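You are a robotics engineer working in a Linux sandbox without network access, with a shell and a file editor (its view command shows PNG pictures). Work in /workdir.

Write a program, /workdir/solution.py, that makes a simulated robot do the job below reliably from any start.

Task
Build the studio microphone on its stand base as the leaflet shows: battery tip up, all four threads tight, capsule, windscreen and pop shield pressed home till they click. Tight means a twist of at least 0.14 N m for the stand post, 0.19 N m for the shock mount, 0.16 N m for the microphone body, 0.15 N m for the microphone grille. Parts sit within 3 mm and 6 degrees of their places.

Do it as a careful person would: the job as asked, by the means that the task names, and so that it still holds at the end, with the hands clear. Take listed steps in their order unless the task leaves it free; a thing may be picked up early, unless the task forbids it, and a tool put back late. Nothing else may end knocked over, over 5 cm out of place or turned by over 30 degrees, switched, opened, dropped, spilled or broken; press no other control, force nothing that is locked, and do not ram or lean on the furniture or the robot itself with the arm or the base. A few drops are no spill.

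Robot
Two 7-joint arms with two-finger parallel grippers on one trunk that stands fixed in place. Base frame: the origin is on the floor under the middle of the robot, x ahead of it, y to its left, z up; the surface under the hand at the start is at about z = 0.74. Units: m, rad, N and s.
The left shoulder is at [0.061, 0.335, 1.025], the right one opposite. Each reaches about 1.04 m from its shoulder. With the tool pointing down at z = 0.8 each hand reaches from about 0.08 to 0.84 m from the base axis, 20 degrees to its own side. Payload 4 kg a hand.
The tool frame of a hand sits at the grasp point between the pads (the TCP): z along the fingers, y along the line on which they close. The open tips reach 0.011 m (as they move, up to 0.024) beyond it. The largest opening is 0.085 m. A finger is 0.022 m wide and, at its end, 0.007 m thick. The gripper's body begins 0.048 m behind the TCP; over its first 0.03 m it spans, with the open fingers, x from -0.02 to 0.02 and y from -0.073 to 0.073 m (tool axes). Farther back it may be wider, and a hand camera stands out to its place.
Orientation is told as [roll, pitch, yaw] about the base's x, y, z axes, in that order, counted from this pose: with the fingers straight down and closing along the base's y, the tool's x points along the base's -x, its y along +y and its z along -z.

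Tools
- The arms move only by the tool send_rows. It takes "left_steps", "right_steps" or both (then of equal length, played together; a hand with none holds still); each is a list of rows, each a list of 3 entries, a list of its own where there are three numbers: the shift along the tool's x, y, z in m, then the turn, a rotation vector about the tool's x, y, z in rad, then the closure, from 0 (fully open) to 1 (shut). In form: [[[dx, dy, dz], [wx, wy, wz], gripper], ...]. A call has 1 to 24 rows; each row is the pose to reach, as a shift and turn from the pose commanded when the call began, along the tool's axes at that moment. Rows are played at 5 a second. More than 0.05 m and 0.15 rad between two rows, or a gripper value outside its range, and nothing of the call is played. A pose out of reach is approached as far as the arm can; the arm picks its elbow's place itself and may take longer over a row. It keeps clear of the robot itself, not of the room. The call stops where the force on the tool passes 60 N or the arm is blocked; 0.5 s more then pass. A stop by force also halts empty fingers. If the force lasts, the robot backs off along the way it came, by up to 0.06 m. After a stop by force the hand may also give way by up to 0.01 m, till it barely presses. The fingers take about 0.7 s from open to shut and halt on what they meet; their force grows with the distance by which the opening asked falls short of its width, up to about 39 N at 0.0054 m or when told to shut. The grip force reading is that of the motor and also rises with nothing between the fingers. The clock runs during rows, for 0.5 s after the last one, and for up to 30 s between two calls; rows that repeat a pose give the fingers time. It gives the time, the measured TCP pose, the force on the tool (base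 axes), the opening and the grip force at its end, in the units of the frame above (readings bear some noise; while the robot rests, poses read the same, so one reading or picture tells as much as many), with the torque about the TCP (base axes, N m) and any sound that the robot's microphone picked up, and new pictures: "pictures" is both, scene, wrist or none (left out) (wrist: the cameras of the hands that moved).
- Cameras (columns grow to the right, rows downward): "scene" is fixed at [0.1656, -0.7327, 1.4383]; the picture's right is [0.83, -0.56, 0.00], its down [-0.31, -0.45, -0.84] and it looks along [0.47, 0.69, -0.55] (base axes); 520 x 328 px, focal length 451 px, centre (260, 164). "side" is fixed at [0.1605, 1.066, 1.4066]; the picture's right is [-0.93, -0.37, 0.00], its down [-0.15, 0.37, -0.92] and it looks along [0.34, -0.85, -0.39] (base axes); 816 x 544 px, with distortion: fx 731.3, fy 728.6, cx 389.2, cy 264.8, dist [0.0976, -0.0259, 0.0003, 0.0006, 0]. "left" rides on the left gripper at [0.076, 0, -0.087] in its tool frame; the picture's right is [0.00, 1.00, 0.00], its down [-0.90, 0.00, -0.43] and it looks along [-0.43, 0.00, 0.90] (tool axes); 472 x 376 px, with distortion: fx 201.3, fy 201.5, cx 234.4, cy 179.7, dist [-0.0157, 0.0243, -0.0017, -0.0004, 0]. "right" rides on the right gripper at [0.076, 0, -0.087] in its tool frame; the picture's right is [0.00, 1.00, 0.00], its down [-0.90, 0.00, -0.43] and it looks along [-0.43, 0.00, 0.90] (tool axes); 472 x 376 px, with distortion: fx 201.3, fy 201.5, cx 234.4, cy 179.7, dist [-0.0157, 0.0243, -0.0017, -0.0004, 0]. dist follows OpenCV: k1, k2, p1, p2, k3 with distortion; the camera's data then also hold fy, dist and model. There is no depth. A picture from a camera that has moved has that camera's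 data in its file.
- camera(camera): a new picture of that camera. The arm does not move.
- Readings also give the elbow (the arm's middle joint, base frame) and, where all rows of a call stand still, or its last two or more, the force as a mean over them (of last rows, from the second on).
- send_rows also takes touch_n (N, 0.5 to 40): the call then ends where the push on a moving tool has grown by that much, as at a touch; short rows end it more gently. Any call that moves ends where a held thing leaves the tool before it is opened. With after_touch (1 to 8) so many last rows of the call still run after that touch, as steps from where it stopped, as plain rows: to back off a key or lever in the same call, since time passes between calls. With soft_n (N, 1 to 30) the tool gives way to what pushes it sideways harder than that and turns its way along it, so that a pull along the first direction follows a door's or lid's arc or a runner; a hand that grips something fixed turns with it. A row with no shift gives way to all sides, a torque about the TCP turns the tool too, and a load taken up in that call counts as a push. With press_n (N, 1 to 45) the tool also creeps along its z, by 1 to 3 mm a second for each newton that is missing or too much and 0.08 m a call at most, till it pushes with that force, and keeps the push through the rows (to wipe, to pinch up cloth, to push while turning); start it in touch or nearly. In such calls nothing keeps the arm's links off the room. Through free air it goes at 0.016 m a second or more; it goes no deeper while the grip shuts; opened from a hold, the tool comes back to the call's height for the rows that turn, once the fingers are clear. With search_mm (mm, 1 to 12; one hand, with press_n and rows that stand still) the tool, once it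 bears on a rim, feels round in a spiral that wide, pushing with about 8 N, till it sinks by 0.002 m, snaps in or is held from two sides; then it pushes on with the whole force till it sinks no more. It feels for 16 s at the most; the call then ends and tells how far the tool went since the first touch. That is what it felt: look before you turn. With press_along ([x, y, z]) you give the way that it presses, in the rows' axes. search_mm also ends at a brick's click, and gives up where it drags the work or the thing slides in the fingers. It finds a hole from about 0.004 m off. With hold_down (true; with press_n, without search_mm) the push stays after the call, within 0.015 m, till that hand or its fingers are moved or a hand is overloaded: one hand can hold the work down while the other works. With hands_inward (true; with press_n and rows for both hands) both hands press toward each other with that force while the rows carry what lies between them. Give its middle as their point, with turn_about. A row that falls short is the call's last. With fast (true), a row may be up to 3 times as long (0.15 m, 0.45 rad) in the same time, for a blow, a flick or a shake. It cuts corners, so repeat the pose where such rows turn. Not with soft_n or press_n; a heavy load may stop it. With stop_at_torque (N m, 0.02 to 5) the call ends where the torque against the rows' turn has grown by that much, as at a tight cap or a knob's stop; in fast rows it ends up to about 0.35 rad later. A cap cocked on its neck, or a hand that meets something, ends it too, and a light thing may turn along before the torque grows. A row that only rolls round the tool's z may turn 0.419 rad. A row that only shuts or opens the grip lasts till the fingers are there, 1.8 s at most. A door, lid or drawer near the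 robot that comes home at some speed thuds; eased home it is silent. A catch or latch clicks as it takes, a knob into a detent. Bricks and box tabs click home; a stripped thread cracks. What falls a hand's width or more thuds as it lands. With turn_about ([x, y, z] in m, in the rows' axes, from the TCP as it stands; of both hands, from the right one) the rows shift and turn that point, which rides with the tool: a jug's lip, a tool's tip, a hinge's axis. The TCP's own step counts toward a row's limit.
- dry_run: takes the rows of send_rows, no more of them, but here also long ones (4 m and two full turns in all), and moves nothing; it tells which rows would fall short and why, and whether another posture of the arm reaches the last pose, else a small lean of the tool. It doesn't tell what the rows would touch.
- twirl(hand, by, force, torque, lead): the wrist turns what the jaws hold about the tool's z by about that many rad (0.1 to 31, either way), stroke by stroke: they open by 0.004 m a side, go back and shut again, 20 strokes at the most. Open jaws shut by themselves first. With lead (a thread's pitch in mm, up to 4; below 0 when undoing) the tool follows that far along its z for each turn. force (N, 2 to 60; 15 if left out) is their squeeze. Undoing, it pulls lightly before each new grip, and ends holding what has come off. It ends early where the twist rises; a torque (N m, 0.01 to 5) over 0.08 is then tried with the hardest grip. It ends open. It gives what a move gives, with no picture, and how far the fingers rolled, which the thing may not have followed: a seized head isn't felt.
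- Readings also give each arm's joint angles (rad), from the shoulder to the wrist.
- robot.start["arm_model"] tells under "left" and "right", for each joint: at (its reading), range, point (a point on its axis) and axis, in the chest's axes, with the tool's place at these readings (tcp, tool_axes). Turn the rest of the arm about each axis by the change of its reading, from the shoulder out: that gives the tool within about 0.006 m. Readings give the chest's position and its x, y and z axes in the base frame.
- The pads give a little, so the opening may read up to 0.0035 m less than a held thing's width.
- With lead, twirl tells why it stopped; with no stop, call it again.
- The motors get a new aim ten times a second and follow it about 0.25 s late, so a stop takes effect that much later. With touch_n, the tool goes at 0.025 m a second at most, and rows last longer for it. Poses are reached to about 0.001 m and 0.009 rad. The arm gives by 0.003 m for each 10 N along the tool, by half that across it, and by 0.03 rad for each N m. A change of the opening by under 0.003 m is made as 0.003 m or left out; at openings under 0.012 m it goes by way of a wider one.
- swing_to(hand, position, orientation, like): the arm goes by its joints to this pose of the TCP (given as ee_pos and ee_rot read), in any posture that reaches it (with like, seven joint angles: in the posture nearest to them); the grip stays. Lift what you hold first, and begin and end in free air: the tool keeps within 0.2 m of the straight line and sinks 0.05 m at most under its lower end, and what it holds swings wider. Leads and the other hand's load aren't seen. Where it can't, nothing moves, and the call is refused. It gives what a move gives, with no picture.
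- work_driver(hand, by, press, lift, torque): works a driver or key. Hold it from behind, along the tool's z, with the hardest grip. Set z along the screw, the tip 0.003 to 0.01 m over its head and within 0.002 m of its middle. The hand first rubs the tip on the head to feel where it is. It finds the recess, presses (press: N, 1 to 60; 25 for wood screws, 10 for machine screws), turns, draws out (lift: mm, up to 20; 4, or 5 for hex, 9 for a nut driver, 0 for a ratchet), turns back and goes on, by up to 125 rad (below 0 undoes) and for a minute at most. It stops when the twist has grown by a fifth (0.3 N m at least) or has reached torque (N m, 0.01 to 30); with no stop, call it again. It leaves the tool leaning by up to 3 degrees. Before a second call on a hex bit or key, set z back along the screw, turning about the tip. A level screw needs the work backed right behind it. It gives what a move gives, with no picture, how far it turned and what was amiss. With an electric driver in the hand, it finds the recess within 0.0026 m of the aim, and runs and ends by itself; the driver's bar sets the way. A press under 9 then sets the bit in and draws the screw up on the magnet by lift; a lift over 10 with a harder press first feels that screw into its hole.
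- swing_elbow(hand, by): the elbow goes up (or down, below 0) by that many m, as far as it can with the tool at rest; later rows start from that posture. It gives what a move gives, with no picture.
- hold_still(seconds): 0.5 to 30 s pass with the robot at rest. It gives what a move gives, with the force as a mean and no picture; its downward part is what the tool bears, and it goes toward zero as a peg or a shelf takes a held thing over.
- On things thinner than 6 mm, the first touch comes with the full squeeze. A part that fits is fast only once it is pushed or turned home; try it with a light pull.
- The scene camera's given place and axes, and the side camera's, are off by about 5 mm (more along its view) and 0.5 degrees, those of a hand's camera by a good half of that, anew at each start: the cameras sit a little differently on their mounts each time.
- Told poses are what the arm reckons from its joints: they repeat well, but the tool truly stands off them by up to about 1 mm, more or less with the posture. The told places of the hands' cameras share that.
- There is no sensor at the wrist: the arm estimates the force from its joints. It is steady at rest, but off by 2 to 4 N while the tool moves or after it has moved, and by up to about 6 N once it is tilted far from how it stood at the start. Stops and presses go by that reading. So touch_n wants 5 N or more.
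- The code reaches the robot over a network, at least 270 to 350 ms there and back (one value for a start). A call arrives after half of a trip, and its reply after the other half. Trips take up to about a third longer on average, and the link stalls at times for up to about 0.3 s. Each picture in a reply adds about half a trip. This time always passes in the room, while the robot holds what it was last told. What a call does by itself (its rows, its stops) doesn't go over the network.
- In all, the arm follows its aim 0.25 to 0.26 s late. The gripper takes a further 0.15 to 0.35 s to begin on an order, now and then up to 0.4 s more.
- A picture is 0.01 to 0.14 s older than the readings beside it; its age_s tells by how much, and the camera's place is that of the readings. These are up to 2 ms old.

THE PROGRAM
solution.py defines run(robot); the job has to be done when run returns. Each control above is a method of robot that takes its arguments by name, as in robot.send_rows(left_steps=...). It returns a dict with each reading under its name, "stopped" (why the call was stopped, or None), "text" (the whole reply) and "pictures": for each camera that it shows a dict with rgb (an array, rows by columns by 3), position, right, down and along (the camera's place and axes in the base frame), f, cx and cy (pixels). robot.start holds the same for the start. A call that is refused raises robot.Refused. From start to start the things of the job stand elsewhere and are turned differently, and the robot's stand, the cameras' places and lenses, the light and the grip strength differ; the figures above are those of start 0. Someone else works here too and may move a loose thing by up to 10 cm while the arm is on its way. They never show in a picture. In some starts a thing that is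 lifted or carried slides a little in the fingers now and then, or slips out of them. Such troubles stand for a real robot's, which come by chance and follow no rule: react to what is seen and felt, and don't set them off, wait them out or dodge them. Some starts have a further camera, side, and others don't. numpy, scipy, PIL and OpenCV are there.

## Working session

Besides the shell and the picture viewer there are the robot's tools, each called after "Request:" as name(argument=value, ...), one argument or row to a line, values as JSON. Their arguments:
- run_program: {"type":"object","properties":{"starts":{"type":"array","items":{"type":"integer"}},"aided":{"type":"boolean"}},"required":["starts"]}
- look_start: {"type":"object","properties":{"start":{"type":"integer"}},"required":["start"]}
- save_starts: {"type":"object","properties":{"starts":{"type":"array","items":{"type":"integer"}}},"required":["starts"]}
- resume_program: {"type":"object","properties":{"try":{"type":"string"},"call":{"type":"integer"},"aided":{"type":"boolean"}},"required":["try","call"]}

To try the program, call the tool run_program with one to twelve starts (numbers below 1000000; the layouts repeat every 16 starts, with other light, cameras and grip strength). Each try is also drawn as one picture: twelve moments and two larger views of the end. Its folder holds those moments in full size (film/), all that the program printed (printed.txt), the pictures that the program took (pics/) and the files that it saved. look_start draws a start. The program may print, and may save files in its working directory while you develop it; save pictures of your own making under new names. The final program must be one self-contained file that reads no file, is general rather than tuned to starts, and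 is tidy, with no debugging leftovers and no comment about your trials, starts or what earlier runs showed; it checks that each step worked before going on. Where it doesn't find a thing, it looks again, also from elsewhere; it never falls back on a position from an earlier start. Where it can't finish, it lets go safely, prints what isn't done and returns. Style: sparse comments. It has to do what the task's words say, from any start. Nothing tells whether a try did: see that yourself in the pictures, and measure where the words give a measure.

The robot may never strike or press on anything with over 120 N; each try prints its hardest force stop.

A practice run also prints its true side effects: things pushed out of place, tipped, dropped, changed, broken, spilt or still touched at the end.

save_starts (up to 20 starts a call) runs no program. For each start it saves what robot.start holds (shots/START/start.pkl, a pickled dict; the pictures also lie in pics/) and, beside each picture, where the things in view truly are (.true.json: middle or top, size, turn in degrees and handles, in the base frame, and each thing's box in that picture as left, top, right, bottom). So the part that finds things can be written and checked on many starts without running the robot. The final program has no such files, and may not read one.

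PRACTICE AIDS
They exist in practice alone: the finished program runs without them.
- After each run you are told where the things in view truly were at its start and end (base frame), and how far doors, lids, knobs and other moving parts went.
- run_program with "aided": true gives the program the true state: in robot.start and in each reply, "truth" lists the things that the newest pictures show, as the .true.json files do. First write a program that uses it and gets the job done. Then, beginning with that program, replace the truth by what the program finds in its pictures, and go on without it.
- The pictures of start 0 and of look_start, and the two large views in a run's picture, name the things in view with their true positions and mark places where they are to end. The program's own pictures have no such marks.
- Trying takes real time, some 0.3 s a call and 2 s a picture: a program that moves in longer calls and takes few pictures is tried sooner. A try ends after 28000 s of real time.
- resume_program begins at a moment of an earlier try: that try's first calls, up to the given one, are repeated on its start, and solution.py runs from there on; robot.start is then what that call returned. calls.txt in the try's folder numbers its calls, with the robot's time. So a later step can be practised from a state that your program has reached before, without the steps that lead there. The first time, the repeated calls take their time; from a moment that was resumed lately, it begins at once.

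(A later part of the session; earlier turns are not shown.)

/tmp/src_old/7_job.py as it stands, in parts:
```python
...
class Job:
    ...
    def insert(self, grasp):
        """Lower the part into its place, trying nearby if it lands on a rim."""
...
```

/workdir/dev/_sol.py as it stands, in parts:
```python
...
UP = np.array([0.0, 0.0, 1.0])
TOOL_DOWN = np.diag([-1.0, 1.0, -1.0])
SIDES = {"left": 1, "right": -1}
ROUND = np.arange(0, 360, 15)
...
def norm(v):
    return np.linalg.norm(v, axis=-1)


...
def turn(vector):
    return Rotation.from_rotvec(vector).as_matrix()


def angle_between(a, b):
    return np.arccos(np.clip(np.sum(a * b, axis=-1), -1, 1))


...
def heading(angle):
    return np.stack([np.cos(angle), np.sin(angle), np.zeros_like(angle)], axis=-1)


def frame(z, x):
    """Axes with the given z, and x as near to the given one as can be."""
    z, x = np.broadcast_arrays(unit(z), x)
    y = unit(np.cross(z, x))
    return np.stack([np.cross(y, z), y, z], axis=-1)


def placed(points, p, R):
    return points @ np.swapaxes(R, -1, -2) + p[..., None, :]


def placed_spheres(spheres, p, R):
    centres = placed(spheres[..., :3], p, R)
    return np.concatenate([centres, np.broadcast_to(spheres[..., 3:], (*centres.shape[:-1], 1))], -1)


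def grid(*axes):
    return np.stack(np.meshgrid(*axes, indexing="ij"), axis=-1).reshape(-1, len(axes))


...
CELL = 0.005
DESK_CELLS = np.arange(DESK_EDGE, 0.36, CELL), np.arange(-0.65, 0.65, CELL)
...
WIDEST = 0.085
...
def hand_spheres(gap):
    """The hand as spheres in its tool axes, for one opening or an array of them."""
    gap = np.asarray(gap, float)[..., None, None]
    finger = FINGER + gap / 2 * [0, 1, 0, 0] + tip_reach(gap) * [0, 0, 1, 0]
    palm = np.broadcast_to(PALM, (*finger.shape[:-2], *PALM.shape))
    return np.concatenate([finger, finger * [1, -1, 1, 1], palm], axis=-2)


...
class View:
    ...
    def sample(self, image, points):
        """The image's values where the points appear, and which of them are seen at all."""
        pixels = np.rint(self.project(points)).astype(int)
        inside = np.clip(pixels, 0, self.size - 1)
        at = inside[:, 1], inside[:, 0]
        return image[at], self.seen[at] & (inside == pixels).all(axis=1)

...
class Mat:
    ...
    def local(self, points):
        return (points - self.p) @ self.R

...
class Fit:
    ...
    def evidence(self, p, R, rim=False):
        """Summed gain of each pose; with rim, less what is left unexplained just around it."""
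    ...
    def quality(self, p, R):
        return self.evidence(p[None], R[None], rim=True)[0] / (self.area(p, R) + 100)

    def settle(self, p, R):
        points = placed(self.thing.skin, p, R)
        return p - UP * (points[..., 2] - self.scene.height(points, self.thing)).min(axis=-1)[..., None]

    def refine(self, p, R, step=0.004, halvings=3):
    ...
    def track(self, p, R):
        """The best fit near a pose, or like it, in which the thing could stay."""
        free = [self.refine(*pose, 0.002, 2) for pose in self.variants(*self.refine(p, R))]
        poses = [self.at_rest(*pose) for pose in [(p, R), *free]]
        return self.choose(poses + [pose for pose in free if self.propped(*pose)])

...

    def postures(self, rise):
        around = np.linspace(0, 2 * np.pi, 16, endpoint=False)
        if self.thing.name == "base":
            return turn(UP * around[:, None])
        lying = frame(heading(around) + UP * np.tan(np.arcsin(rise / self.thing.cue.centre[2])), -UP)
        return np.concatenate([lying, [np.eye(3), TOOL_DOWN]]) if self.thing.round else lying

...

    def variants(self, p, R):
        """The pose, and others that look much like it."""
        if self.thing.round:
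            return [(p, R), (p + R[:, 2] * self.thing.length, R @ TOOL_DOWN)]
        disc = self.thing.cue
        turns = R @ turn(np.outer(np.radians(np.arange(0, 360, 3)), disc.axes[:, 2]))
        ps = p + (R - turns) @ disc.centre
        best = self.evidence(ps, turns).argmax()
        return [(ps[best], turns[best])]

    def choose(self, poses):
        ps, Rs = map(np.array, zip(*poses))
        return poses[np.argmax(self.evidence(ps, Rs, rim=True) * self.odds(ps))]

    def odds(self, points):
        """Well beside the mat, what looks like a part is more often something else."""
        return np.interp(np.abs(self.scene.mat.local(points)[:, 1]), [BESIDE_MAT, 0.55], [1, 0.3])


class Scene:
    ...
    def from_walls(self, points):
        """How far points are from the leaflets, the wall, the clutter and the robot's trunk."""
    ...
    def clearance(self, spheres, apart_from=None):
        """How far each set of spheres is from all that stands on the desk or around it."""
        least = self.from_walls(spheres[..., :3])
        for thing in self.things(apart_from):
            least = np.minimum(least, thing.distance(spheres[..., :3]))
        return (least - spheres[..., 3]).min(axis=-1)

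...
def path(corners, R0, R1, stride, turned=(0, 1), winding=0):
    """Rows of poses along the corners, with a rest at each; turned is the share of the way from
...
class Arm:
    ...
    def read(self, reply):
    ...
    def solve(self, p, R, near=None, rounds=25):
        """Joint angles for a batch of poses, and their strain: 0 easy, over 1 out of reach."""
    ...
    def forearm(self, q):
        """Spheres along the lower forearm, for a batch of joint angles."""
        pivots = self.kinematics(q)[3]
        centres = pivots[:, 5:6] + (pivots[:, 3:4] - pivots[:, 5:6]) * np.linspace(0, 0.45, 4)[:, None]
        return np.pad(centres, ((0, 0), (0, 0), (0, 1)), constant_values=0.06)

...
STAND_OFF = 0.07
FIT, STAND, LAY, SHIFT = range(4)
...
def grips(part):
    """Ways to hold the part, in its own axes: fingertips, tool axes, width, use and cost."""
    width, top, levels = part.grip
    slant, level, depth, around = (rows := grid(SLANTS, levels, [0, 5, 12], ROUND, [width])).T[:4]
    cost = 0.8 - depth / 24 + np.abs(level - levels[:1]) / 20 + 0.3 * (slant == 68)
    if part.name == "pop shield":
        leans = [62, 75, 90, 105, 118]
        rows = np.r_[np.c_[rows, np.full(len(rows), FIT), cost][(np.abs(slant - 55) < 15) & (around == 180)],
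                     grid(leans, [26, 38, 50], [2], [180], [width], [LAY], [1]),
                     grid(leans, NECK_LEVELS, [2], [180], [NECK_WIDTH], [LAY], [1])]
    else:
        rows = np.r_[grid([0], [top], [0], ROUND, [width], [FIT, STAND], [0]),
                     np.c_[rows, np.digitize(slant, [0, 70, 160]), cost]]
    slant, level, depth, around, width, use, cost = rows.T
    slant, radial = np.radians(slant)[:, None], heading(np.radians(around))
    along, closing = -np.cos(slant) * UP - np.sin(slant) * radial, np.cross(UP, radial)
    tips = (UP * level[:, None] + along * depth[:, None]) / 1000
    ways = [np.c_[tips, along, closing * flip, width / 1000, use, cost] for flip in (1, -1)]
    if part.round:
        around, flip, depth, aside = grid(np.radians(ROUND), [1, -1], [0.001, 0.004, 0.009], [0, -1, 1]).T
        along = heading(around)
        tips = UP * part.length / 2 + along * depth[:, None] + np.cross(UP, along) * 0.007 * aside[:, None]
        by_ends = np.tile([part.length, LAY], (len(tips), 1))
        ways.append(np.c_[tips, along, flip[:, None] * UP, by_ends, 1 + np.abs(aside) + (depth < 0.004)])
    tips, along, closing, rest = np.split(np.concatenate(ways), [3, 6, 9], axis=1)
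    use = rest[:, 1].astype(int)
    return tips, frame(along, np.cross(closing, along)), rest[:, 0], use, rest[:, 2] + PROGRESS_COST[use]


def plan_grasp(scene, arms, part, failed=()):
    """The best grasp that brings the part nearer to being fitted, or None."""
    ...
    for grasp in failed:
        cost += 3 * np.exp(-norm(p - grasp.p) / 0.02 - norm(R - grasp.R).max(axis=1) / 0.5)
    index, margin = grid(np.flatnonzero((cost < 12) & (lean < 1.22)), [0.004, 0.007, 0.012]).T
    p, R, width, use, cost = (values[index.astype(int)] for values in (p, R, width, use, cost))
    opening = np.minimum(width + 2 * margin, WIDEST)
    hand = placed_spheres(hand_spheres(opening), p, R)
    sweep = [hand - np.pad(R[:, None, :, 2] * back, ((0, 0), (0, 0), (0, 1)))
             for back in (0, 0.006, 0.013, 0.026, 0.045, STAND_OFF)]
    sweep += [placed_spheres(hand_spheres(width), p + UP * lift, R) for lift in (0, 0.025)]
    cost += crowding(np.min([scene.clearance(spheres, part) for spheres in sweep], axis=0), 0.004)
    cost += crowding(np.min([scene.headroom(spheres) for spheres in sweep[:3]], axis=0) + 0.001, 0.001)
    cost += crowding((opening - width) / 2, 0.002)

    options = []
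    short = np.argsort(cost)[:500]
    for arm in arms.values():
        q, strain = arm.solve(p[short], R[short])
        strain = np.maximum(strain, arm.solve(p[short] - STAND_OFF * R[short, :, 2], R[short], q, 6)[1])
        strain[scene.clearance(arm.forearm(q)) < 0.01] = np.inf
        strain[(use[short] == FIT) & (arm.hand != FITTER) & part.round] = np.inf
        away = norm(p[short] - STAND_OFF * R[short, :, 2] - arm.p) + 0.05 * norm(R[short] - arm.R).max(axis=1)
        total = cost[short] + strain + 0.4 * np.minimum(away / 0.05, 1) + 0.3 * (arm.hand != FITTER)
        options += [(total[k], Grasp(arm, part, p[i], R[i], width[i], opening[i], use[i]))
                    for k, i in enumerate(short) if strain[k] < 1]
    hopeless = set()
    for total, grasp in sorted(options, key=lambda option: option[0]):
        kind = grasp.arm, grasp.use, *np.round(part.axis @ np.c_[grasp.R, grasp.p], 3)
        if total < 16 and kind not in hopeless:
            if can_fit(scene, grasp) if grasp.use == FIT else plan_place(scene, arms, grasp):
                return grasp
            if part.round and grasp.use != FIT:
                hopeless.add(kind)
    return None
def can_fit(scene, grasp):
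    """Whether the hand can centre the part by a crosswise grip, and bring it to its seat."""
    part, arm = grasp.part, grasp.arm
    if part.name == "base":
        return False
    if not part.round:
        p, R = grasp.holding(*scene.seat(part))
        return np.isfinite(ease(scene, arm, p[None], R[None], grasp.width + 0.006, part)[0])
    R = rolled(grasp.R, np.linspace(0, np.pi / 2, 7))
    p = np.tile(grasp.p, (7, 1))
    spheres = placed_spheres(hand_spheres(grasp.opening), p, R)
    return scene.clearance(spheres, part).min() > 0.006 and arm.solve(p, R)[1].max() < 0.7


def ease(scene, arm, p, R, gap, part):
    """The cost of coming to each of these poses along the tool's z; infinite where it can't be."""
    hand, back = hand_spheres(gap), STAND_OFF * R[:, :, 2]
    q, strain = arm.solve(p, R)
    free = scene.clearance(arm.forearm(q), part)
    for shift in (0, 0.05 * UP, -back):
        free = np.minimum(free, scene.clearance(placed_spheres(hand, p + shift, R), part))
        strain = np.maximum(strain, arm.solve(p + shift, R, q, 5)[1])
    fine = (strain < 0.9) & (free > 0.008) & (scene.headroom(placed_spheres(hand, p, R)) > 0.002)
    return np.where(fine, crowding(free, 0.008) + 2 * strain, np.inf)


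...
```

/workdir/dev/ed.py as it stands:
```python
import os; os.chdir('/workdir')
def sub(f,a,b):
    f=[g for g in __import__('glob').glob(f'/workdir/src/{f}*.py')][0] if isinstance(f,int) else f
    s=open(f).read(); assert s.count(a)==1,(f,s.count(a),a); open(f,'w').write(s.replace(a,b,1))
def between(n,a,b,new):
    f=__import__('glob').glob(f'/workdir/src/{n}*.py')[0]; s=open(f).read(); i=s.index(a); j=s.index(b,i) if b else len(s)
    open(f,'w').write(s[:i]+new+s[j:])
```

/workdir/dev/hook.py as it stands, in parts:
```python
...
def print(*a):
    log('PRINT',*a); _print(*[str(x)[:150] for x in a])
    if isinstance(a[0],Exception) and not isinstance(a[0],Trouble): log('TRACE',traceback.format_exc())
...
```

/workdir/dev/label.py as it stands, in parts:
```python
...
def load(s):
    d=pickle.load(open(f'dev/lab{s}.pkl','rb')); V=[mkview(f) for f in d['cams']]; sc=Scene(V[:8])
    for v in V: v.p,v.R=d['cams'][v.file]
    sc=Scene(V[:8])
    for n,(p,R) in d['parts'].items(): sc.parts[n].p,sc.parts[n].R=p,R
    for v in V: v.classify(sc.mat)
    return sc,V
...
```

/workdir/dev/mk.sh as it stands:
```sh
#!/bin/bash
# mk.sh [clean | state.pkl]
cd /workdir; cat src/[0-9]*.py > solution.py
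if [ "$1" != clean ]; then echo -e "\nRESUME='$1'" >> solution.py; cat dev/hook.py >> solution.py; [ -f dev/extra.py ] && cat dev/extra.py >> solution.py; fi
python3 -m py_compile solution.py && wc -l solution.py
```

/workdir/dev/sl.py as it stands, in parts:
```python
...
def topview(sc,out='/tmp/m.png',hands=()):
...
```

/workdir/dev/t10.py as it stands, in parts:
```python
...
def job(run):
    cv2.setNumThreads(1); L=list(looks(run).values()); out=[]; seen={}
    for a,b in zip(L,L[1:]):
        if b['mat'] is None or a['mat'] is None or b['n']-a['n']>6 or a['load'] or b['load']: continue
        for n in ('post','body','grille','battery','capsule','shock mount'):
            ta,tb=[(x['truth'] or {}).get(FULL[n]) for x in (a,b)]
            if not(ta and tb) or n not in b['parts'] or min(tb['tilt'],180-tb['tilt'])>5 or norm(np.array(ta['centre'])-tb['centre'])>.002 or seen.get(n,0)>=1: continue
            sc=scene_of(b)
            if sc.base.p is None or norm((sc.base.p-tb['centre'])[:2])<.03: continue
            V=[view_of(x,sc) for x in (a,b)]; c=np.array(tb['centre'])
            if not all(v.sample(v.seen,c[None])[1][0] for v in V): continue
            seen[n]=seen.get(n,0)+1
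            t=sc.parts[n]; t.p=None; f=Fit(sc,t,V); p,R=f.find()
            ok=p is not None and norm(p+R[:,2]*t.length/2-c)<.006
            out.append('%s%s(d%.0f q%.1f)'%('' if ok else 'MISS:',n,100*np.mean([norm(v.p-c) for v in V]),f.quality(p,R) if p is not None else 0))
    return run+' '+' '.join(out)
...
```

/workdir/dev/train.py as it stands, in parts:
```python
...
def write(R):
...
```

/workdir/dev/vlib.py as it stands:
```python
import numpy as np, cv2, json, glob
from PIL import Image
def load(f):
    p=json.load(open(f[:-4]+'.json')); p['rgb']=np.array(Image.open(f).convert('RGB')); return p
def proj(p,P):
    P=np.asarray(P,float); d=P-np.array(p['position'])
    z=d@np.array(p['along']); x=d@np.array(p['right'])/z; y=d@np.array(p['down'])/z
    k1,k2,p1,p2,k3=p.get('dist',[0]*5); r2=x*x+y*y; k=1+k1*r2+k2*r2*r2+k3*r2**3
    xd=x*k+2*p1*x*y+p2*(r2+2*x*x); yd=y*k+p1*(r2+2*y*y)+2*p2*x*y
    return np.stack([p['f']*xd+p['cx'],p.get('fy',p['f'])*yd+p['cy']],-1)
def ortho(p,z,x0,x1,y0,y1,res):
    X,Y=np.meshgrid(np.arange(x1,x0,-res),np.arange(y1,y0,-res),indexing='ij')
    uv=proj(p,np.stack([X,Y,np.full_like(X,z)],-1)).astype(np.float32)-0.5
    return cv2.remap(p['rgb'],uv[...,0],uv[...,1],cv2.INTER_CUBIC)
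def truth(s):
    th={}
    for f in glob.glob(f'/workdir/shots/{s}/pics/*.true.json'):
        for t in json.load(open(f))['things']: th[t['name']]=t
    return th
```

```bash
cd /workdir; export OMP_NUM_THREADS=1 OPENBLAS_NUM_THREADS=1; python3 - <<'E'
import sys; sys.path.insert(0,'dev')
from ed import *
between(4,'    def postures(self, rise):','    def variants(','''    def postures(self):
        """Ways the thing may rest: a height at which it shows well, its turns, and how many spots
        to try. The pop shield may also lean on something."""
        thing, around = self.thing, np.linspace(0, 2 * np.pi, 16, endpoint=False)
        low, standing = 1.4 * thing.cue.half.min(), np.array([np.eye(3), TOOL_DOWN])
        if thing.name == "base":
            return [(low, turn(UP * around[:, None]), 6)]
        if thing.round:
            return [(low, np.r_[frame(heading(around), -UP), standing], 6), (thing.length, standing, 4)]
        return [(low + rise, frame(heading(around) + UP * np.tan(np.arcsin(rise / thing.cue.centre[2])), -UP),
                 2 if rise else 6) for rise in np.arange(0, 0.17, 0.02)]

    def spots(self, height, count):
        """Places on the desk where the pictures agree on a blob like the thing's largest piece."""
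        cells, cue = self.scene.mat.cells(), self.thing.cue
        cells[:, 2] = self.scene.height(cells, self.thing) + height
        free = self.scene.from_walls(cells) > 0
        own = [1 + piece.material for piece in self.thing.solids]
        votes, voters = np.zeros(len(cells)), np.zeros(len(cells))
        for view, gain in zip(self.views, self.gains):
            values, seen = view.sample(gain, cells)
            votes += seen * np.maximum(values[:, own].max(axis=1) + values[:, 1 + cue.material], 0)
            voters += seen
        votes = (free * self.odds(cells) * votes / (voters + 0.5)).reshape(len(DESK_CELLS[0]), -1)
        blur = 0.7 * cue.half[0] / CELL
        blobs = cv2.GaussianBlur(votes, (0, 0), blur) - cv2.GaussianBlur(votes, (0, 0), 2.5 * blur)
        peaks = np.flatnonzero(blobs == cv2.dilate(blobs, np.ones((5, 5), np.uint8)))
        return cells[peaks[np.argsort(-blobs.flat[peaks])[:count]]]

    def search(self):
        """Rough fits, anywhere on the desk."""
        starts = []
        for height, turns, count in self.postures():
            for spot in self.spots(height, count):
                ps = self.settle(spot - turns @ self.thing.cue.centre, turns)
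                scores = self.evidence(ps, turns, rim=True) * self.odds(ps)
                starts += [(scores[i], ps[i], turns[i]) for i in np.argsort(-scores)[:3]]
        starts.sort(key=lambda start: -start[0])
        return self.choose([self.refine(p, R, 0.006, 1) for _, p, R in starts[:6]])

''')
sub(4,'"""Rough fits, anywhere on the desk."""','"""A rough fit, anywhere on the desk."""')
s=open('dev/t10.py').read()
s=s.replace("out.append('%s%s(d%.0f q%.1f)'%('' if ok else 'MISS:',n,","out.append('%s%s(d%.0f q%.1f)'%('' if ok else 'MISS[%s]:'%(p is not None and '%.0f %.0f/%.0f true q%.1f'%(1e3*norm(p+R[:,2]*t.length/2-c),np.degrees(angle_between(R[:,2],UP)),tb['tilt'],f.quality(*f.track(c-UP*t.length/2,np.eye(3))))),n,")
open('dev/t10.py','w').write(s)
E
time python3 dev/t10.py
```

```text
027_start0 post(d20 q1.8) shock mount(d21 q2.9) battery(d16 q2.9) body(d21 q2.9) capsule(d21 q2.4) grille(d21 q2.9)
027_start10 post(d19 q1.9) shock mount(d22 q3.0) body(d20 q2.0) battery(d33 q2.5) capsule(d20 q2.3) grille(d18 q3.1)
027_start11 MISS[6 0/0 true q2.8]:shock mount(d38 q2.9) post(d20 q1.5) body(d20 q2.6) battery(d22 q2.4) capsule(d19 q2.7) grille(d21 q2.6)
027_start12 battery(d27 q2.6) post(d19 q1.9) shock mount(d21 q2.6) body(d19 q2.5) capsule(d20 q1.8) grille(d20 q2.7)
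027_start13 battery(d29 q2.6) grille(d19 q1.5) shock mount(d33 q2.8) post(d21 q1.5) body(d20 q2.9) capsule(d20 q2.8)
027_start14 post(d19 q2.5) shock mount(d20 q2.9) battery(d43 q2.0) body(d21 q2.8) capsule(d20 q2.7) grille(d19 q1.9)
027_start15 MISS[11 0/0 true q1.8]:grille(d33 q1.9) battery(d28 q1.4) shock mount(d27 q2.9) post(d21 q1.5) body(d21 q2.8) capsule(d20 q2.7)
027_start18 shock mount(d32 q3.3) post(d21 q1.3) body(d21 q2.9) battery(d18 q2.8) capsule(d20 q2.0) grille(d20 q2.7)
027_start21 shock mount(d22 q3.0) post(d19 q2.4) battery(d24 q3.2) body(d20 q2.8) capsule(d21 q2.5) grille(d37 q2.2)
027_start23 MISS[11 3/0 true q3.1]:shock mount(d31 q3.1) post(d19 q1.9) body(d19 q2.5) battery(d31 q3.0) capsule(d18 q2.8) grille(d18 q2.5)
027_start6 post(d19 q1.7) shock mount(d20 q2.9) body(d19 q2.9) battery(d22 q2.9) capsule(d18 q2.9) grille(d20 q2.9)
real	2m11.801s
user	3m23.715s
sys	0m26.662s
```

```bash
cd /workdir; export OMP_NUM_THREADS=1 OPENBLAS_NUM_THREADS=1; dev/mk.sh; (python3 dev/mock.py 0 0 0.3 3; python3 dev/mock.py 16 35 0.4 3) > /tmp/mockA.txt 2>&1; cat /tmp/mockA.txt
```

```text
1707 solution.py
Still running in the background as job /tmp/bash_jobs.1000/884a6dbc769c (pid 7438).
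```

```bash
cat /tmp/mockA.txt
```

```text
0 ok 472c 153s 203:body slipped
16 ok 562c 162s 113:post slipped; 380:grille slipped; 497:pop shield slipped
17 ok 564c 177s 26:HIT base-desk -12 in fetch>pick>close_on>grip; 147:shock mount slipped; 421:grille slipped
18 ok 512c 174s 231:battery slipped
19 FAIL 364c 87s 242:capsule is out of hands' reach; 364:Not fitted: capsule, grille, windscreen, pop shield
20 ok 422c 128s 
21 ok 508c 147s 29:base slipped; 115:post slipped; 384:grille slipped
22 ok 475c 121s 281:capsule slipped
23 ok 425c 121s 
24 ok 421c 119s 
25 ok 505c 154s 170:body slipped; 326:capsule slipped
26 ok 559c 165s 100:post slipped; 223:STRAIN 1.8; 394:grille slipped; 482:windscreen slipped
27 ok 449c 133s 321:grille slipped
28 ok 590c 182s 195:body slipped; 321:capsule slipped; 529:pop shield did not click home
```

```bash
tail -7 /tmp/mockA.txt; cd /workdir; export OMP_NUM_THREADS=1 OPENBLAS_NUM_THREADS=1; cat > dev/mshow.py <<'E'
import sys; sys.path.insert(0,'/workdir/dev')
from sl import *
np.set_printoptions(precision=3,suppress=True)
T,B=pickle.load(open(f'/tmp/mock{sys.argv[1]}.pkl','rb'))
for n,t in T.parts.items():
    b=B.parts.get(n); print(n,t.middle,t.axis,'bel',b is not None and b.p is not None and b.middle-t.middle, 'local',T.mat.local(t.middle),'walls %.3f'%T.from_walls(placed(t.skin,t.p,t.R)).min())
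topview(T)
E
python3 dev/mshow.py 19
```

```text
29 ok 536c 171s 130:shock mount slipped; 215:HIT hand-shock mount -4 in fetch>empty_hands>let_go>grip; 217:HIT hand-pop shield -4 in fetch>empty_hands>let_go>grip
30 ok 535c 208s 361:grille slipped
31 ok 599c 201s 144:shock mount slipped; 263:body slipped; 363:STRAIN 2.2
32 ok 434c 150s 
33 ok 393c 118s 
34 FAIL 109c 19s 18:base is out of hands' reach; 109:Not fitted: post, shock mount, body, battery, capsule, grille, windscreen, pop shield
35 ok 498c 141s 335:grille slipped; 452:pop shield slipped
base [ 0.345 -0.078  0.829] [-0. -0.  1.] bel [ 0.  0. -0.] local [-0.125  0.06   0.077] walls 0.135
capsule [ 0.534 -0.381  0.765] [ 0.097 -0.995  0.   ] bel False local [ 0.07  -0.239  0.013] walls 0.146
grille [ 0.332 -0.361  0.761] [0.358 0.934 0.   ] bel [0. 0. 0.] local [-0.132 -0.223  0.009] walls 0.303
windscreen [ 0.532 -0.376  0.779] [0. 0. 1.] bel [0. 0. 0.] local [ 0.068 -0.234  0.027] walls 0.130
pop shield [0.599 0.084 0.861] [0. 0. 1.] bel [0. 0. 0.] local [0.124 0.228 0.109] walls 0.105
```

```bash
cd /workdir; export OMP_NUM_THREADS=1 OPENBLAS_NUM_THREADS=1; python3 dev/mshow.py 34
```

```text
base [ 0.71  -0.012  0.77 ] [0. 0. 1.] bel False local [0.158 0.001 0.018] walls 0.019
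post [0.741 0.134 0.763] [ 1.     0.004 -0.   ] bel [0. 0. 0.] local [0.189 0.147 0.011] walls 0.033
shock mount [0.573 0.15  0.769] [0. 0. 1.] bel [-0.  0.  0.] local [0.021 0.163 0.017] walls 0.177
body [0.758 0.209 0.774] [-0.856 -0.518  0.   ] bel [-0. -0.  0.] local [0.206 0.222 0.022] walls 0.015
battery [ 0.761 -0.12   0.777] [0. 0. 1.] bel [-0.  0.  0.] local [ 0.21  -0.107  0.025] walls 0.028
capsule [ 0.741 -0.255  0.765] [ 0.527 -0.85   0.   ] bel [-0.  0.  0.] local [ 0.19  -0.243  0.013] walls 0.040
grille [ 0.668 -0.192  0.773] [-0.564  0.826  0.   ] bel [-0. -0.  0.] local [ 0.116 -0.179  0.021] walls 0.094
windscreen [ 0.641 -0.244  0.779] [-0. -0.  1.] bel [-0.  0.  0.] local [ 0.089 -0.232  0.027] walls 0.112
pop shield [0.676 0.215 0.861] [0. 0. 1.] bel [0. 0. 0.] local [0.124 0.228 0.109] walls 0.105
```

View /tmp/m.png

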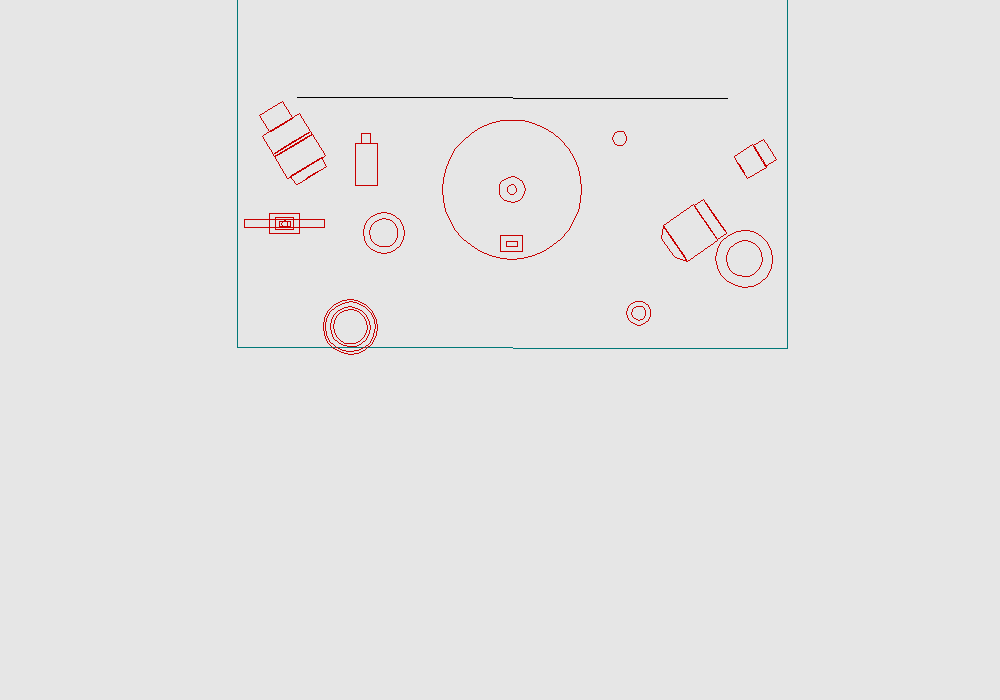

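```bash
cd /workdir; export OMP_NUM_THREADS=1 OPENBLAS_NUM_THREADS=1; cat > /tmp/a.py <<'E'
import sys; sys.path.insert(0,'/workdir/dev')
from sl import *
import types
np.set_printoptions(precision=3,suppress=True,linewidth=200)
T,B=pickle.load(open(f'/tmp/mock34.pkl','rb'))
r=types.SimpleNamespace(start=pickle.load(open('/workdir/shots/2/start.pkl','rb')))
arms={h:Arm(r,h) for h in SIDES}
op=S.plan_place
def pp(sc,a,g):
    o=op(sc,a,g); print('place',g.arm.hand,g.use,g.R[:,0],o is not None); return o
S.plan_place=pp
g=plan_grasp(T,arms,T.base); print(g and (g.arm.hand,g.R))
print(T.base.round, T.base.R[:,0])
tips,R,w,use,cost=grips(T.base); print(len(tips),np.unique(use,return_counts=True),np.unique(cost))
E
python3 /tmp/a.py | head -60
```

```text
None
False [-1.     0.002  0.   ]
96 (array([0, 1]), array([48, 48])) [0.  1.5]
```

```bash
cd /workdir; export OMP_NUM_THREADS=1 OPENBLAS_NUM_THREADS=1; cat >> /tmp/a.py <<'E'
import inspect
src=inspect.getsource(S.plan_grasp).replace("    hopeless = set()","    print(np.sort(cost)[:20], len(options), sorted(o[0] for o in options)[:10])\n    hopeless = set()").replace("        strain[scene.clearance(arm.forearm(q)) < 0.01] = np.inf","        print(np.sort(strain)[:10],q[strain.argmin()],scene.clearance(arm.forearm(q)).max())\n        strain[scene.clearance(arm.forearm(q)) < 0.01] = np.inf")
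exec(src,vars(S)); S.plan_grasp(T,arms,T.base); print(arms['left'].limits)
E
python3 /tmp/a.py | tail -12
```

```text
None
False [-1.     0.002  0.   ]
96 (array([0, 1]), array([48, 48])) [0.  1.5]
[8.32 8.32 8.32 8.32 8.32 8.32 8.32 8.32 8.32 8.32] [ 0.483  1.433  0.036  0.081 -0.036  1.621  2.14 ] 0.118612199926134
[3.423 3.423 3.423 3.423 3.423 3.423 3.423 3.423 3.423 3.423] [ 0.456  1.341  0.023  0.294 -0.022  1.506  1.381] 0.1559722911782733
[0.01 0.01 0.01 0.01 0.01 0.01 0.01 0.01 0.01 0.01 0.01 0.01 0.01 0.01 0.01 0.01 0.01 0.01 0.01 0.01] 0 []
[[-3.054 -2.199 -3.054  0.035 -3.054 -2.042 -3.054]
 [ 3.054  2.199  3.054  2.531  3.054  2.042  3.054]]
```

```bash
cd /workdir; export OMP_NUM_THREADS=1 OPENBLAS_NUM_THREADS=1; python3 - <<'E'
import sys; sys.path.insert(0,'dev')
from ed import *
sub(6,'''    if part.name == "pop shield":
        leans =''','''    if part.name == "base":
        rows = np.concatenate([grid([lean], [top + lean / 6], [0], ROUND, [width], [STAND], [lean / 8])
                               for lean in (0, 15, 30)])
    elif part.name == "pop shield":
        leans =''')
sub(6,'''    if part.name == "base":
        return False
''','')
sub(6,'''    sweep += [placed_spheres(hand_spheres(width), p + UP * lift, R) for lift in (0, 0.025)]
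''','''    sweep += [placed_spheres(hand_spheres(gap), p + shift, R)
              for gap, shift in ((width, 0), (width, 0.025 * UP), (WIDEST, -STAND_OFF * R[:, :, 2]))]
''')
sub(6,'''    hand, back = hand_spheres(gap), STAND_OFF * R[:, :, 2]
    q, strain = arm.solve(p, R)
    free = scene.clearance(arm.forearm(q), part)
    for shift in (0, 0.05 * UP, -back):
        free = np.minimum(free, scene.clearance(placed_spheres(hand, p + shift, R), part))
''','''    hand = hand_spheres(gap)
    q, strain = arm.solve(p, R)
    free = scene.clearance(arm.forearm(q), part)
    for spheres, shift in ((hand, 0), (hand, 0.05 * UP), (hand_spheres(WIDEST), -STAND_OFF * R[:, :, 2])):
        free = np.minimum(free, scene.clearance(placed_spheres(spheres, p + shift, R), part))
''')
E
dev/mk.sh; python3 /tmp/a.py 2>&1 | head -12;  cat dev/t9.py | head -40
```

```text
1709 solution.py
place right 1 [-0.966  0.002 -0.259] True
('right', array([[-0.966,  0.002,  0.259],
       [ 0.002,  1.   , -0.001],
       [-0.259,  0.   , -0.966]]))
False [-1.     0.002  0.   ]
144 (array([1]), array([144])) [1.5   3.375 5.25 ]
[0. 0. 0. 0. 0. 0. 0. 0. 0. 0.] [0.555 1.088 0.033 0.904 0.131 0.929 2.534] 0.20347881050642586
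[0. 0. 0. 0. 0. 0. 0. 0. 0. 0.] [0.525 1.056 0.033 0.977 0.128 0.884 2.558] 0.20347531004710423
[1.51 1.51 1.51 1.51 1.51 1.51 1.51 1.51 1.51 1.51 1.51 1.51 1.51 1.51 1.51 1.51 1.51 1.51 1.51 1.51] 240 [np.float64(3.819185425296536), np.float64(3.819185425296536), np.float64(3.819185949047078), np.float64(3.8191864262475343), np.float64(3.8191865608049924), np.float64(3.8191866177931795), np.float64(3.819186795153508), np.float64(3.81918846907315), np.float64(3.8191912627196665), np.float64(3.8191912627196665)]
place right 1 [-0.966  0.002 -0.259] True
[[-3.054 -2.199 -3.054  0.035 -3.054 -2.042 -3.054]
 [ 3.054  2.199  3.054  2.531  3.054  2.042  3.054]]
"""grasp planner fuzz: parts rolled up against things. python3 dev/t9.py first last"""
import mock; from mock import *
def case(seed):
    r=Mock(seed); T=r.sc; rng=r.rng; b=T.base; names=list(SEATS)
    b.p=T.mat.p+T.mat.R@[-.125,rng.choice([-.04,-.04,-.1,.04]),0]; b.p[2]=DESK; b.R=turn(UP*SOCKET_HEADING); T.fitted.append(b)
    k=rng.integers(7)
    for n in names[:k]: T.join(T.parts[n])
    for n in names[k+1:-1]:
        t=T.parts[n]
        if b.distance(placed(t.skin,t.p,t.R)).min()<.02: r.throw(t,.1,False)
    t=T.parts[names[k]]; p0=t.p
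    for _ in range(200):
        f=rng.random(); t.p=f*p0+(1-f)*b.p; r.throw(t,.06,True)
        if abs(t.axis[2])>.5: continue
        d=np.cross(t.axis,UP)*rng.choice([-1,1])*.001; what=None
        for i in range(120):
            sk=placed(t.skin,t.p+d,t.R); loc=T.mat.local(sk)
            if (sk[:,2]-T.mat.height(sk)).min()<-.001: what='edge'
            elif T.from_walls(sk).min()<0: what='wall'
            else:
                for o in T.things(t):
                    if o.distance(sk).min()<0: what=o.name
            if what: break
            t.p=t.p+d; r.rest(t)
        if what and np.ptp(T.mat.height(placed(t.skin,t.p,t.R)))==0 or what=='edge': break
    return r,t,what
def go(seed):
    r,t,what=case(seed); t0=time.time(); g=plan_grasp(r.sc,r.arms,t); s=''
    if g:
        sp=[placed_spheres(hand_spheres(w),g.p,g.R) for w in(g.opening,g.width)]
        s='%s w%.0f m%.0f lean%.0f clear %.1f head %.1f'%('FSLX'[g.use],g.width*1e3,(g.opening-g.width)*500,np.degrees(angle_between(g.R[:,2],-UP)),1e3*min(r.sc.clearance(x,t) for x in sp),1e3*min(r.sc.headroom(x) for x in sp))
    return seed,t.name,what,np.round(r.sc.mat.local(t.middle)[:2],2).tolist(),s,round(time.time()-t0,1)
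if __name__=='__main__':
    import multiprocessing as mp
    with mp.Pool(2) as P: out=P.map(go,range(int(sys.argv[1]),int(sys.argv[2])+1))
    bad=[o for o in out if not o[4] or float(o[4].split()[-3])<.5 or float(o[4].split()[-1])<.3]
    for o in sorted(bad,key=lambda o:(o[2] or '',o[1])): print(*o)
    import collections; print(len(bad),'of',len(out),collections.Counter(o[2] for o in out),'time',max(o[5] for o in out),np.mean([o[5] for o in out]))
```

```bash
cd /workdir; export OMP_NUM_THREADS=1 OPENBLAS_NUM_THREADS=1; time python3 dev/t9.py 0 199; SHIELD=1 timeout 400 python3 dev/mock.py 100 111
```

```text
169 battery edge [-0.02, -0.18] L w14 m4 lean21 clear -2.1 head -0.2 0.7
102 shock mount holder [0.15, 0.21] S w54 m12 lean47 clear -0.1 head 11.0 1.2
68 battery wall [0.24, 0.05] S w14 m4 lean28 clear -0.8 head 1.8 0.6
3 of 200 Counter({'edge': 70, 'base': 67, 'small ring': 22, 'large ring': 14, 'wall': 13, 'grille': 7, 'holder': 3, 'windscreen': 2, 'battery': 1, 'capsule': 1}) time 4.1 1.6725
100 ok 60c 11s 
101 ok 56c 11s 
102 ok 68c 12s 31:hand met something near pop shield
103 ok 42c 7s 
104 ok 43c 7s 
105 ok 61c 12s 
106 ok 42c 6s 
107 ok 43c 7s 
108 ok 42c 6s 
109 ok 56c 9s 
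110 ok 56c 9s 
111 ok 57c 10s 
real	3m4.123s
user	5m55.046s
sys	0m2.784s
```

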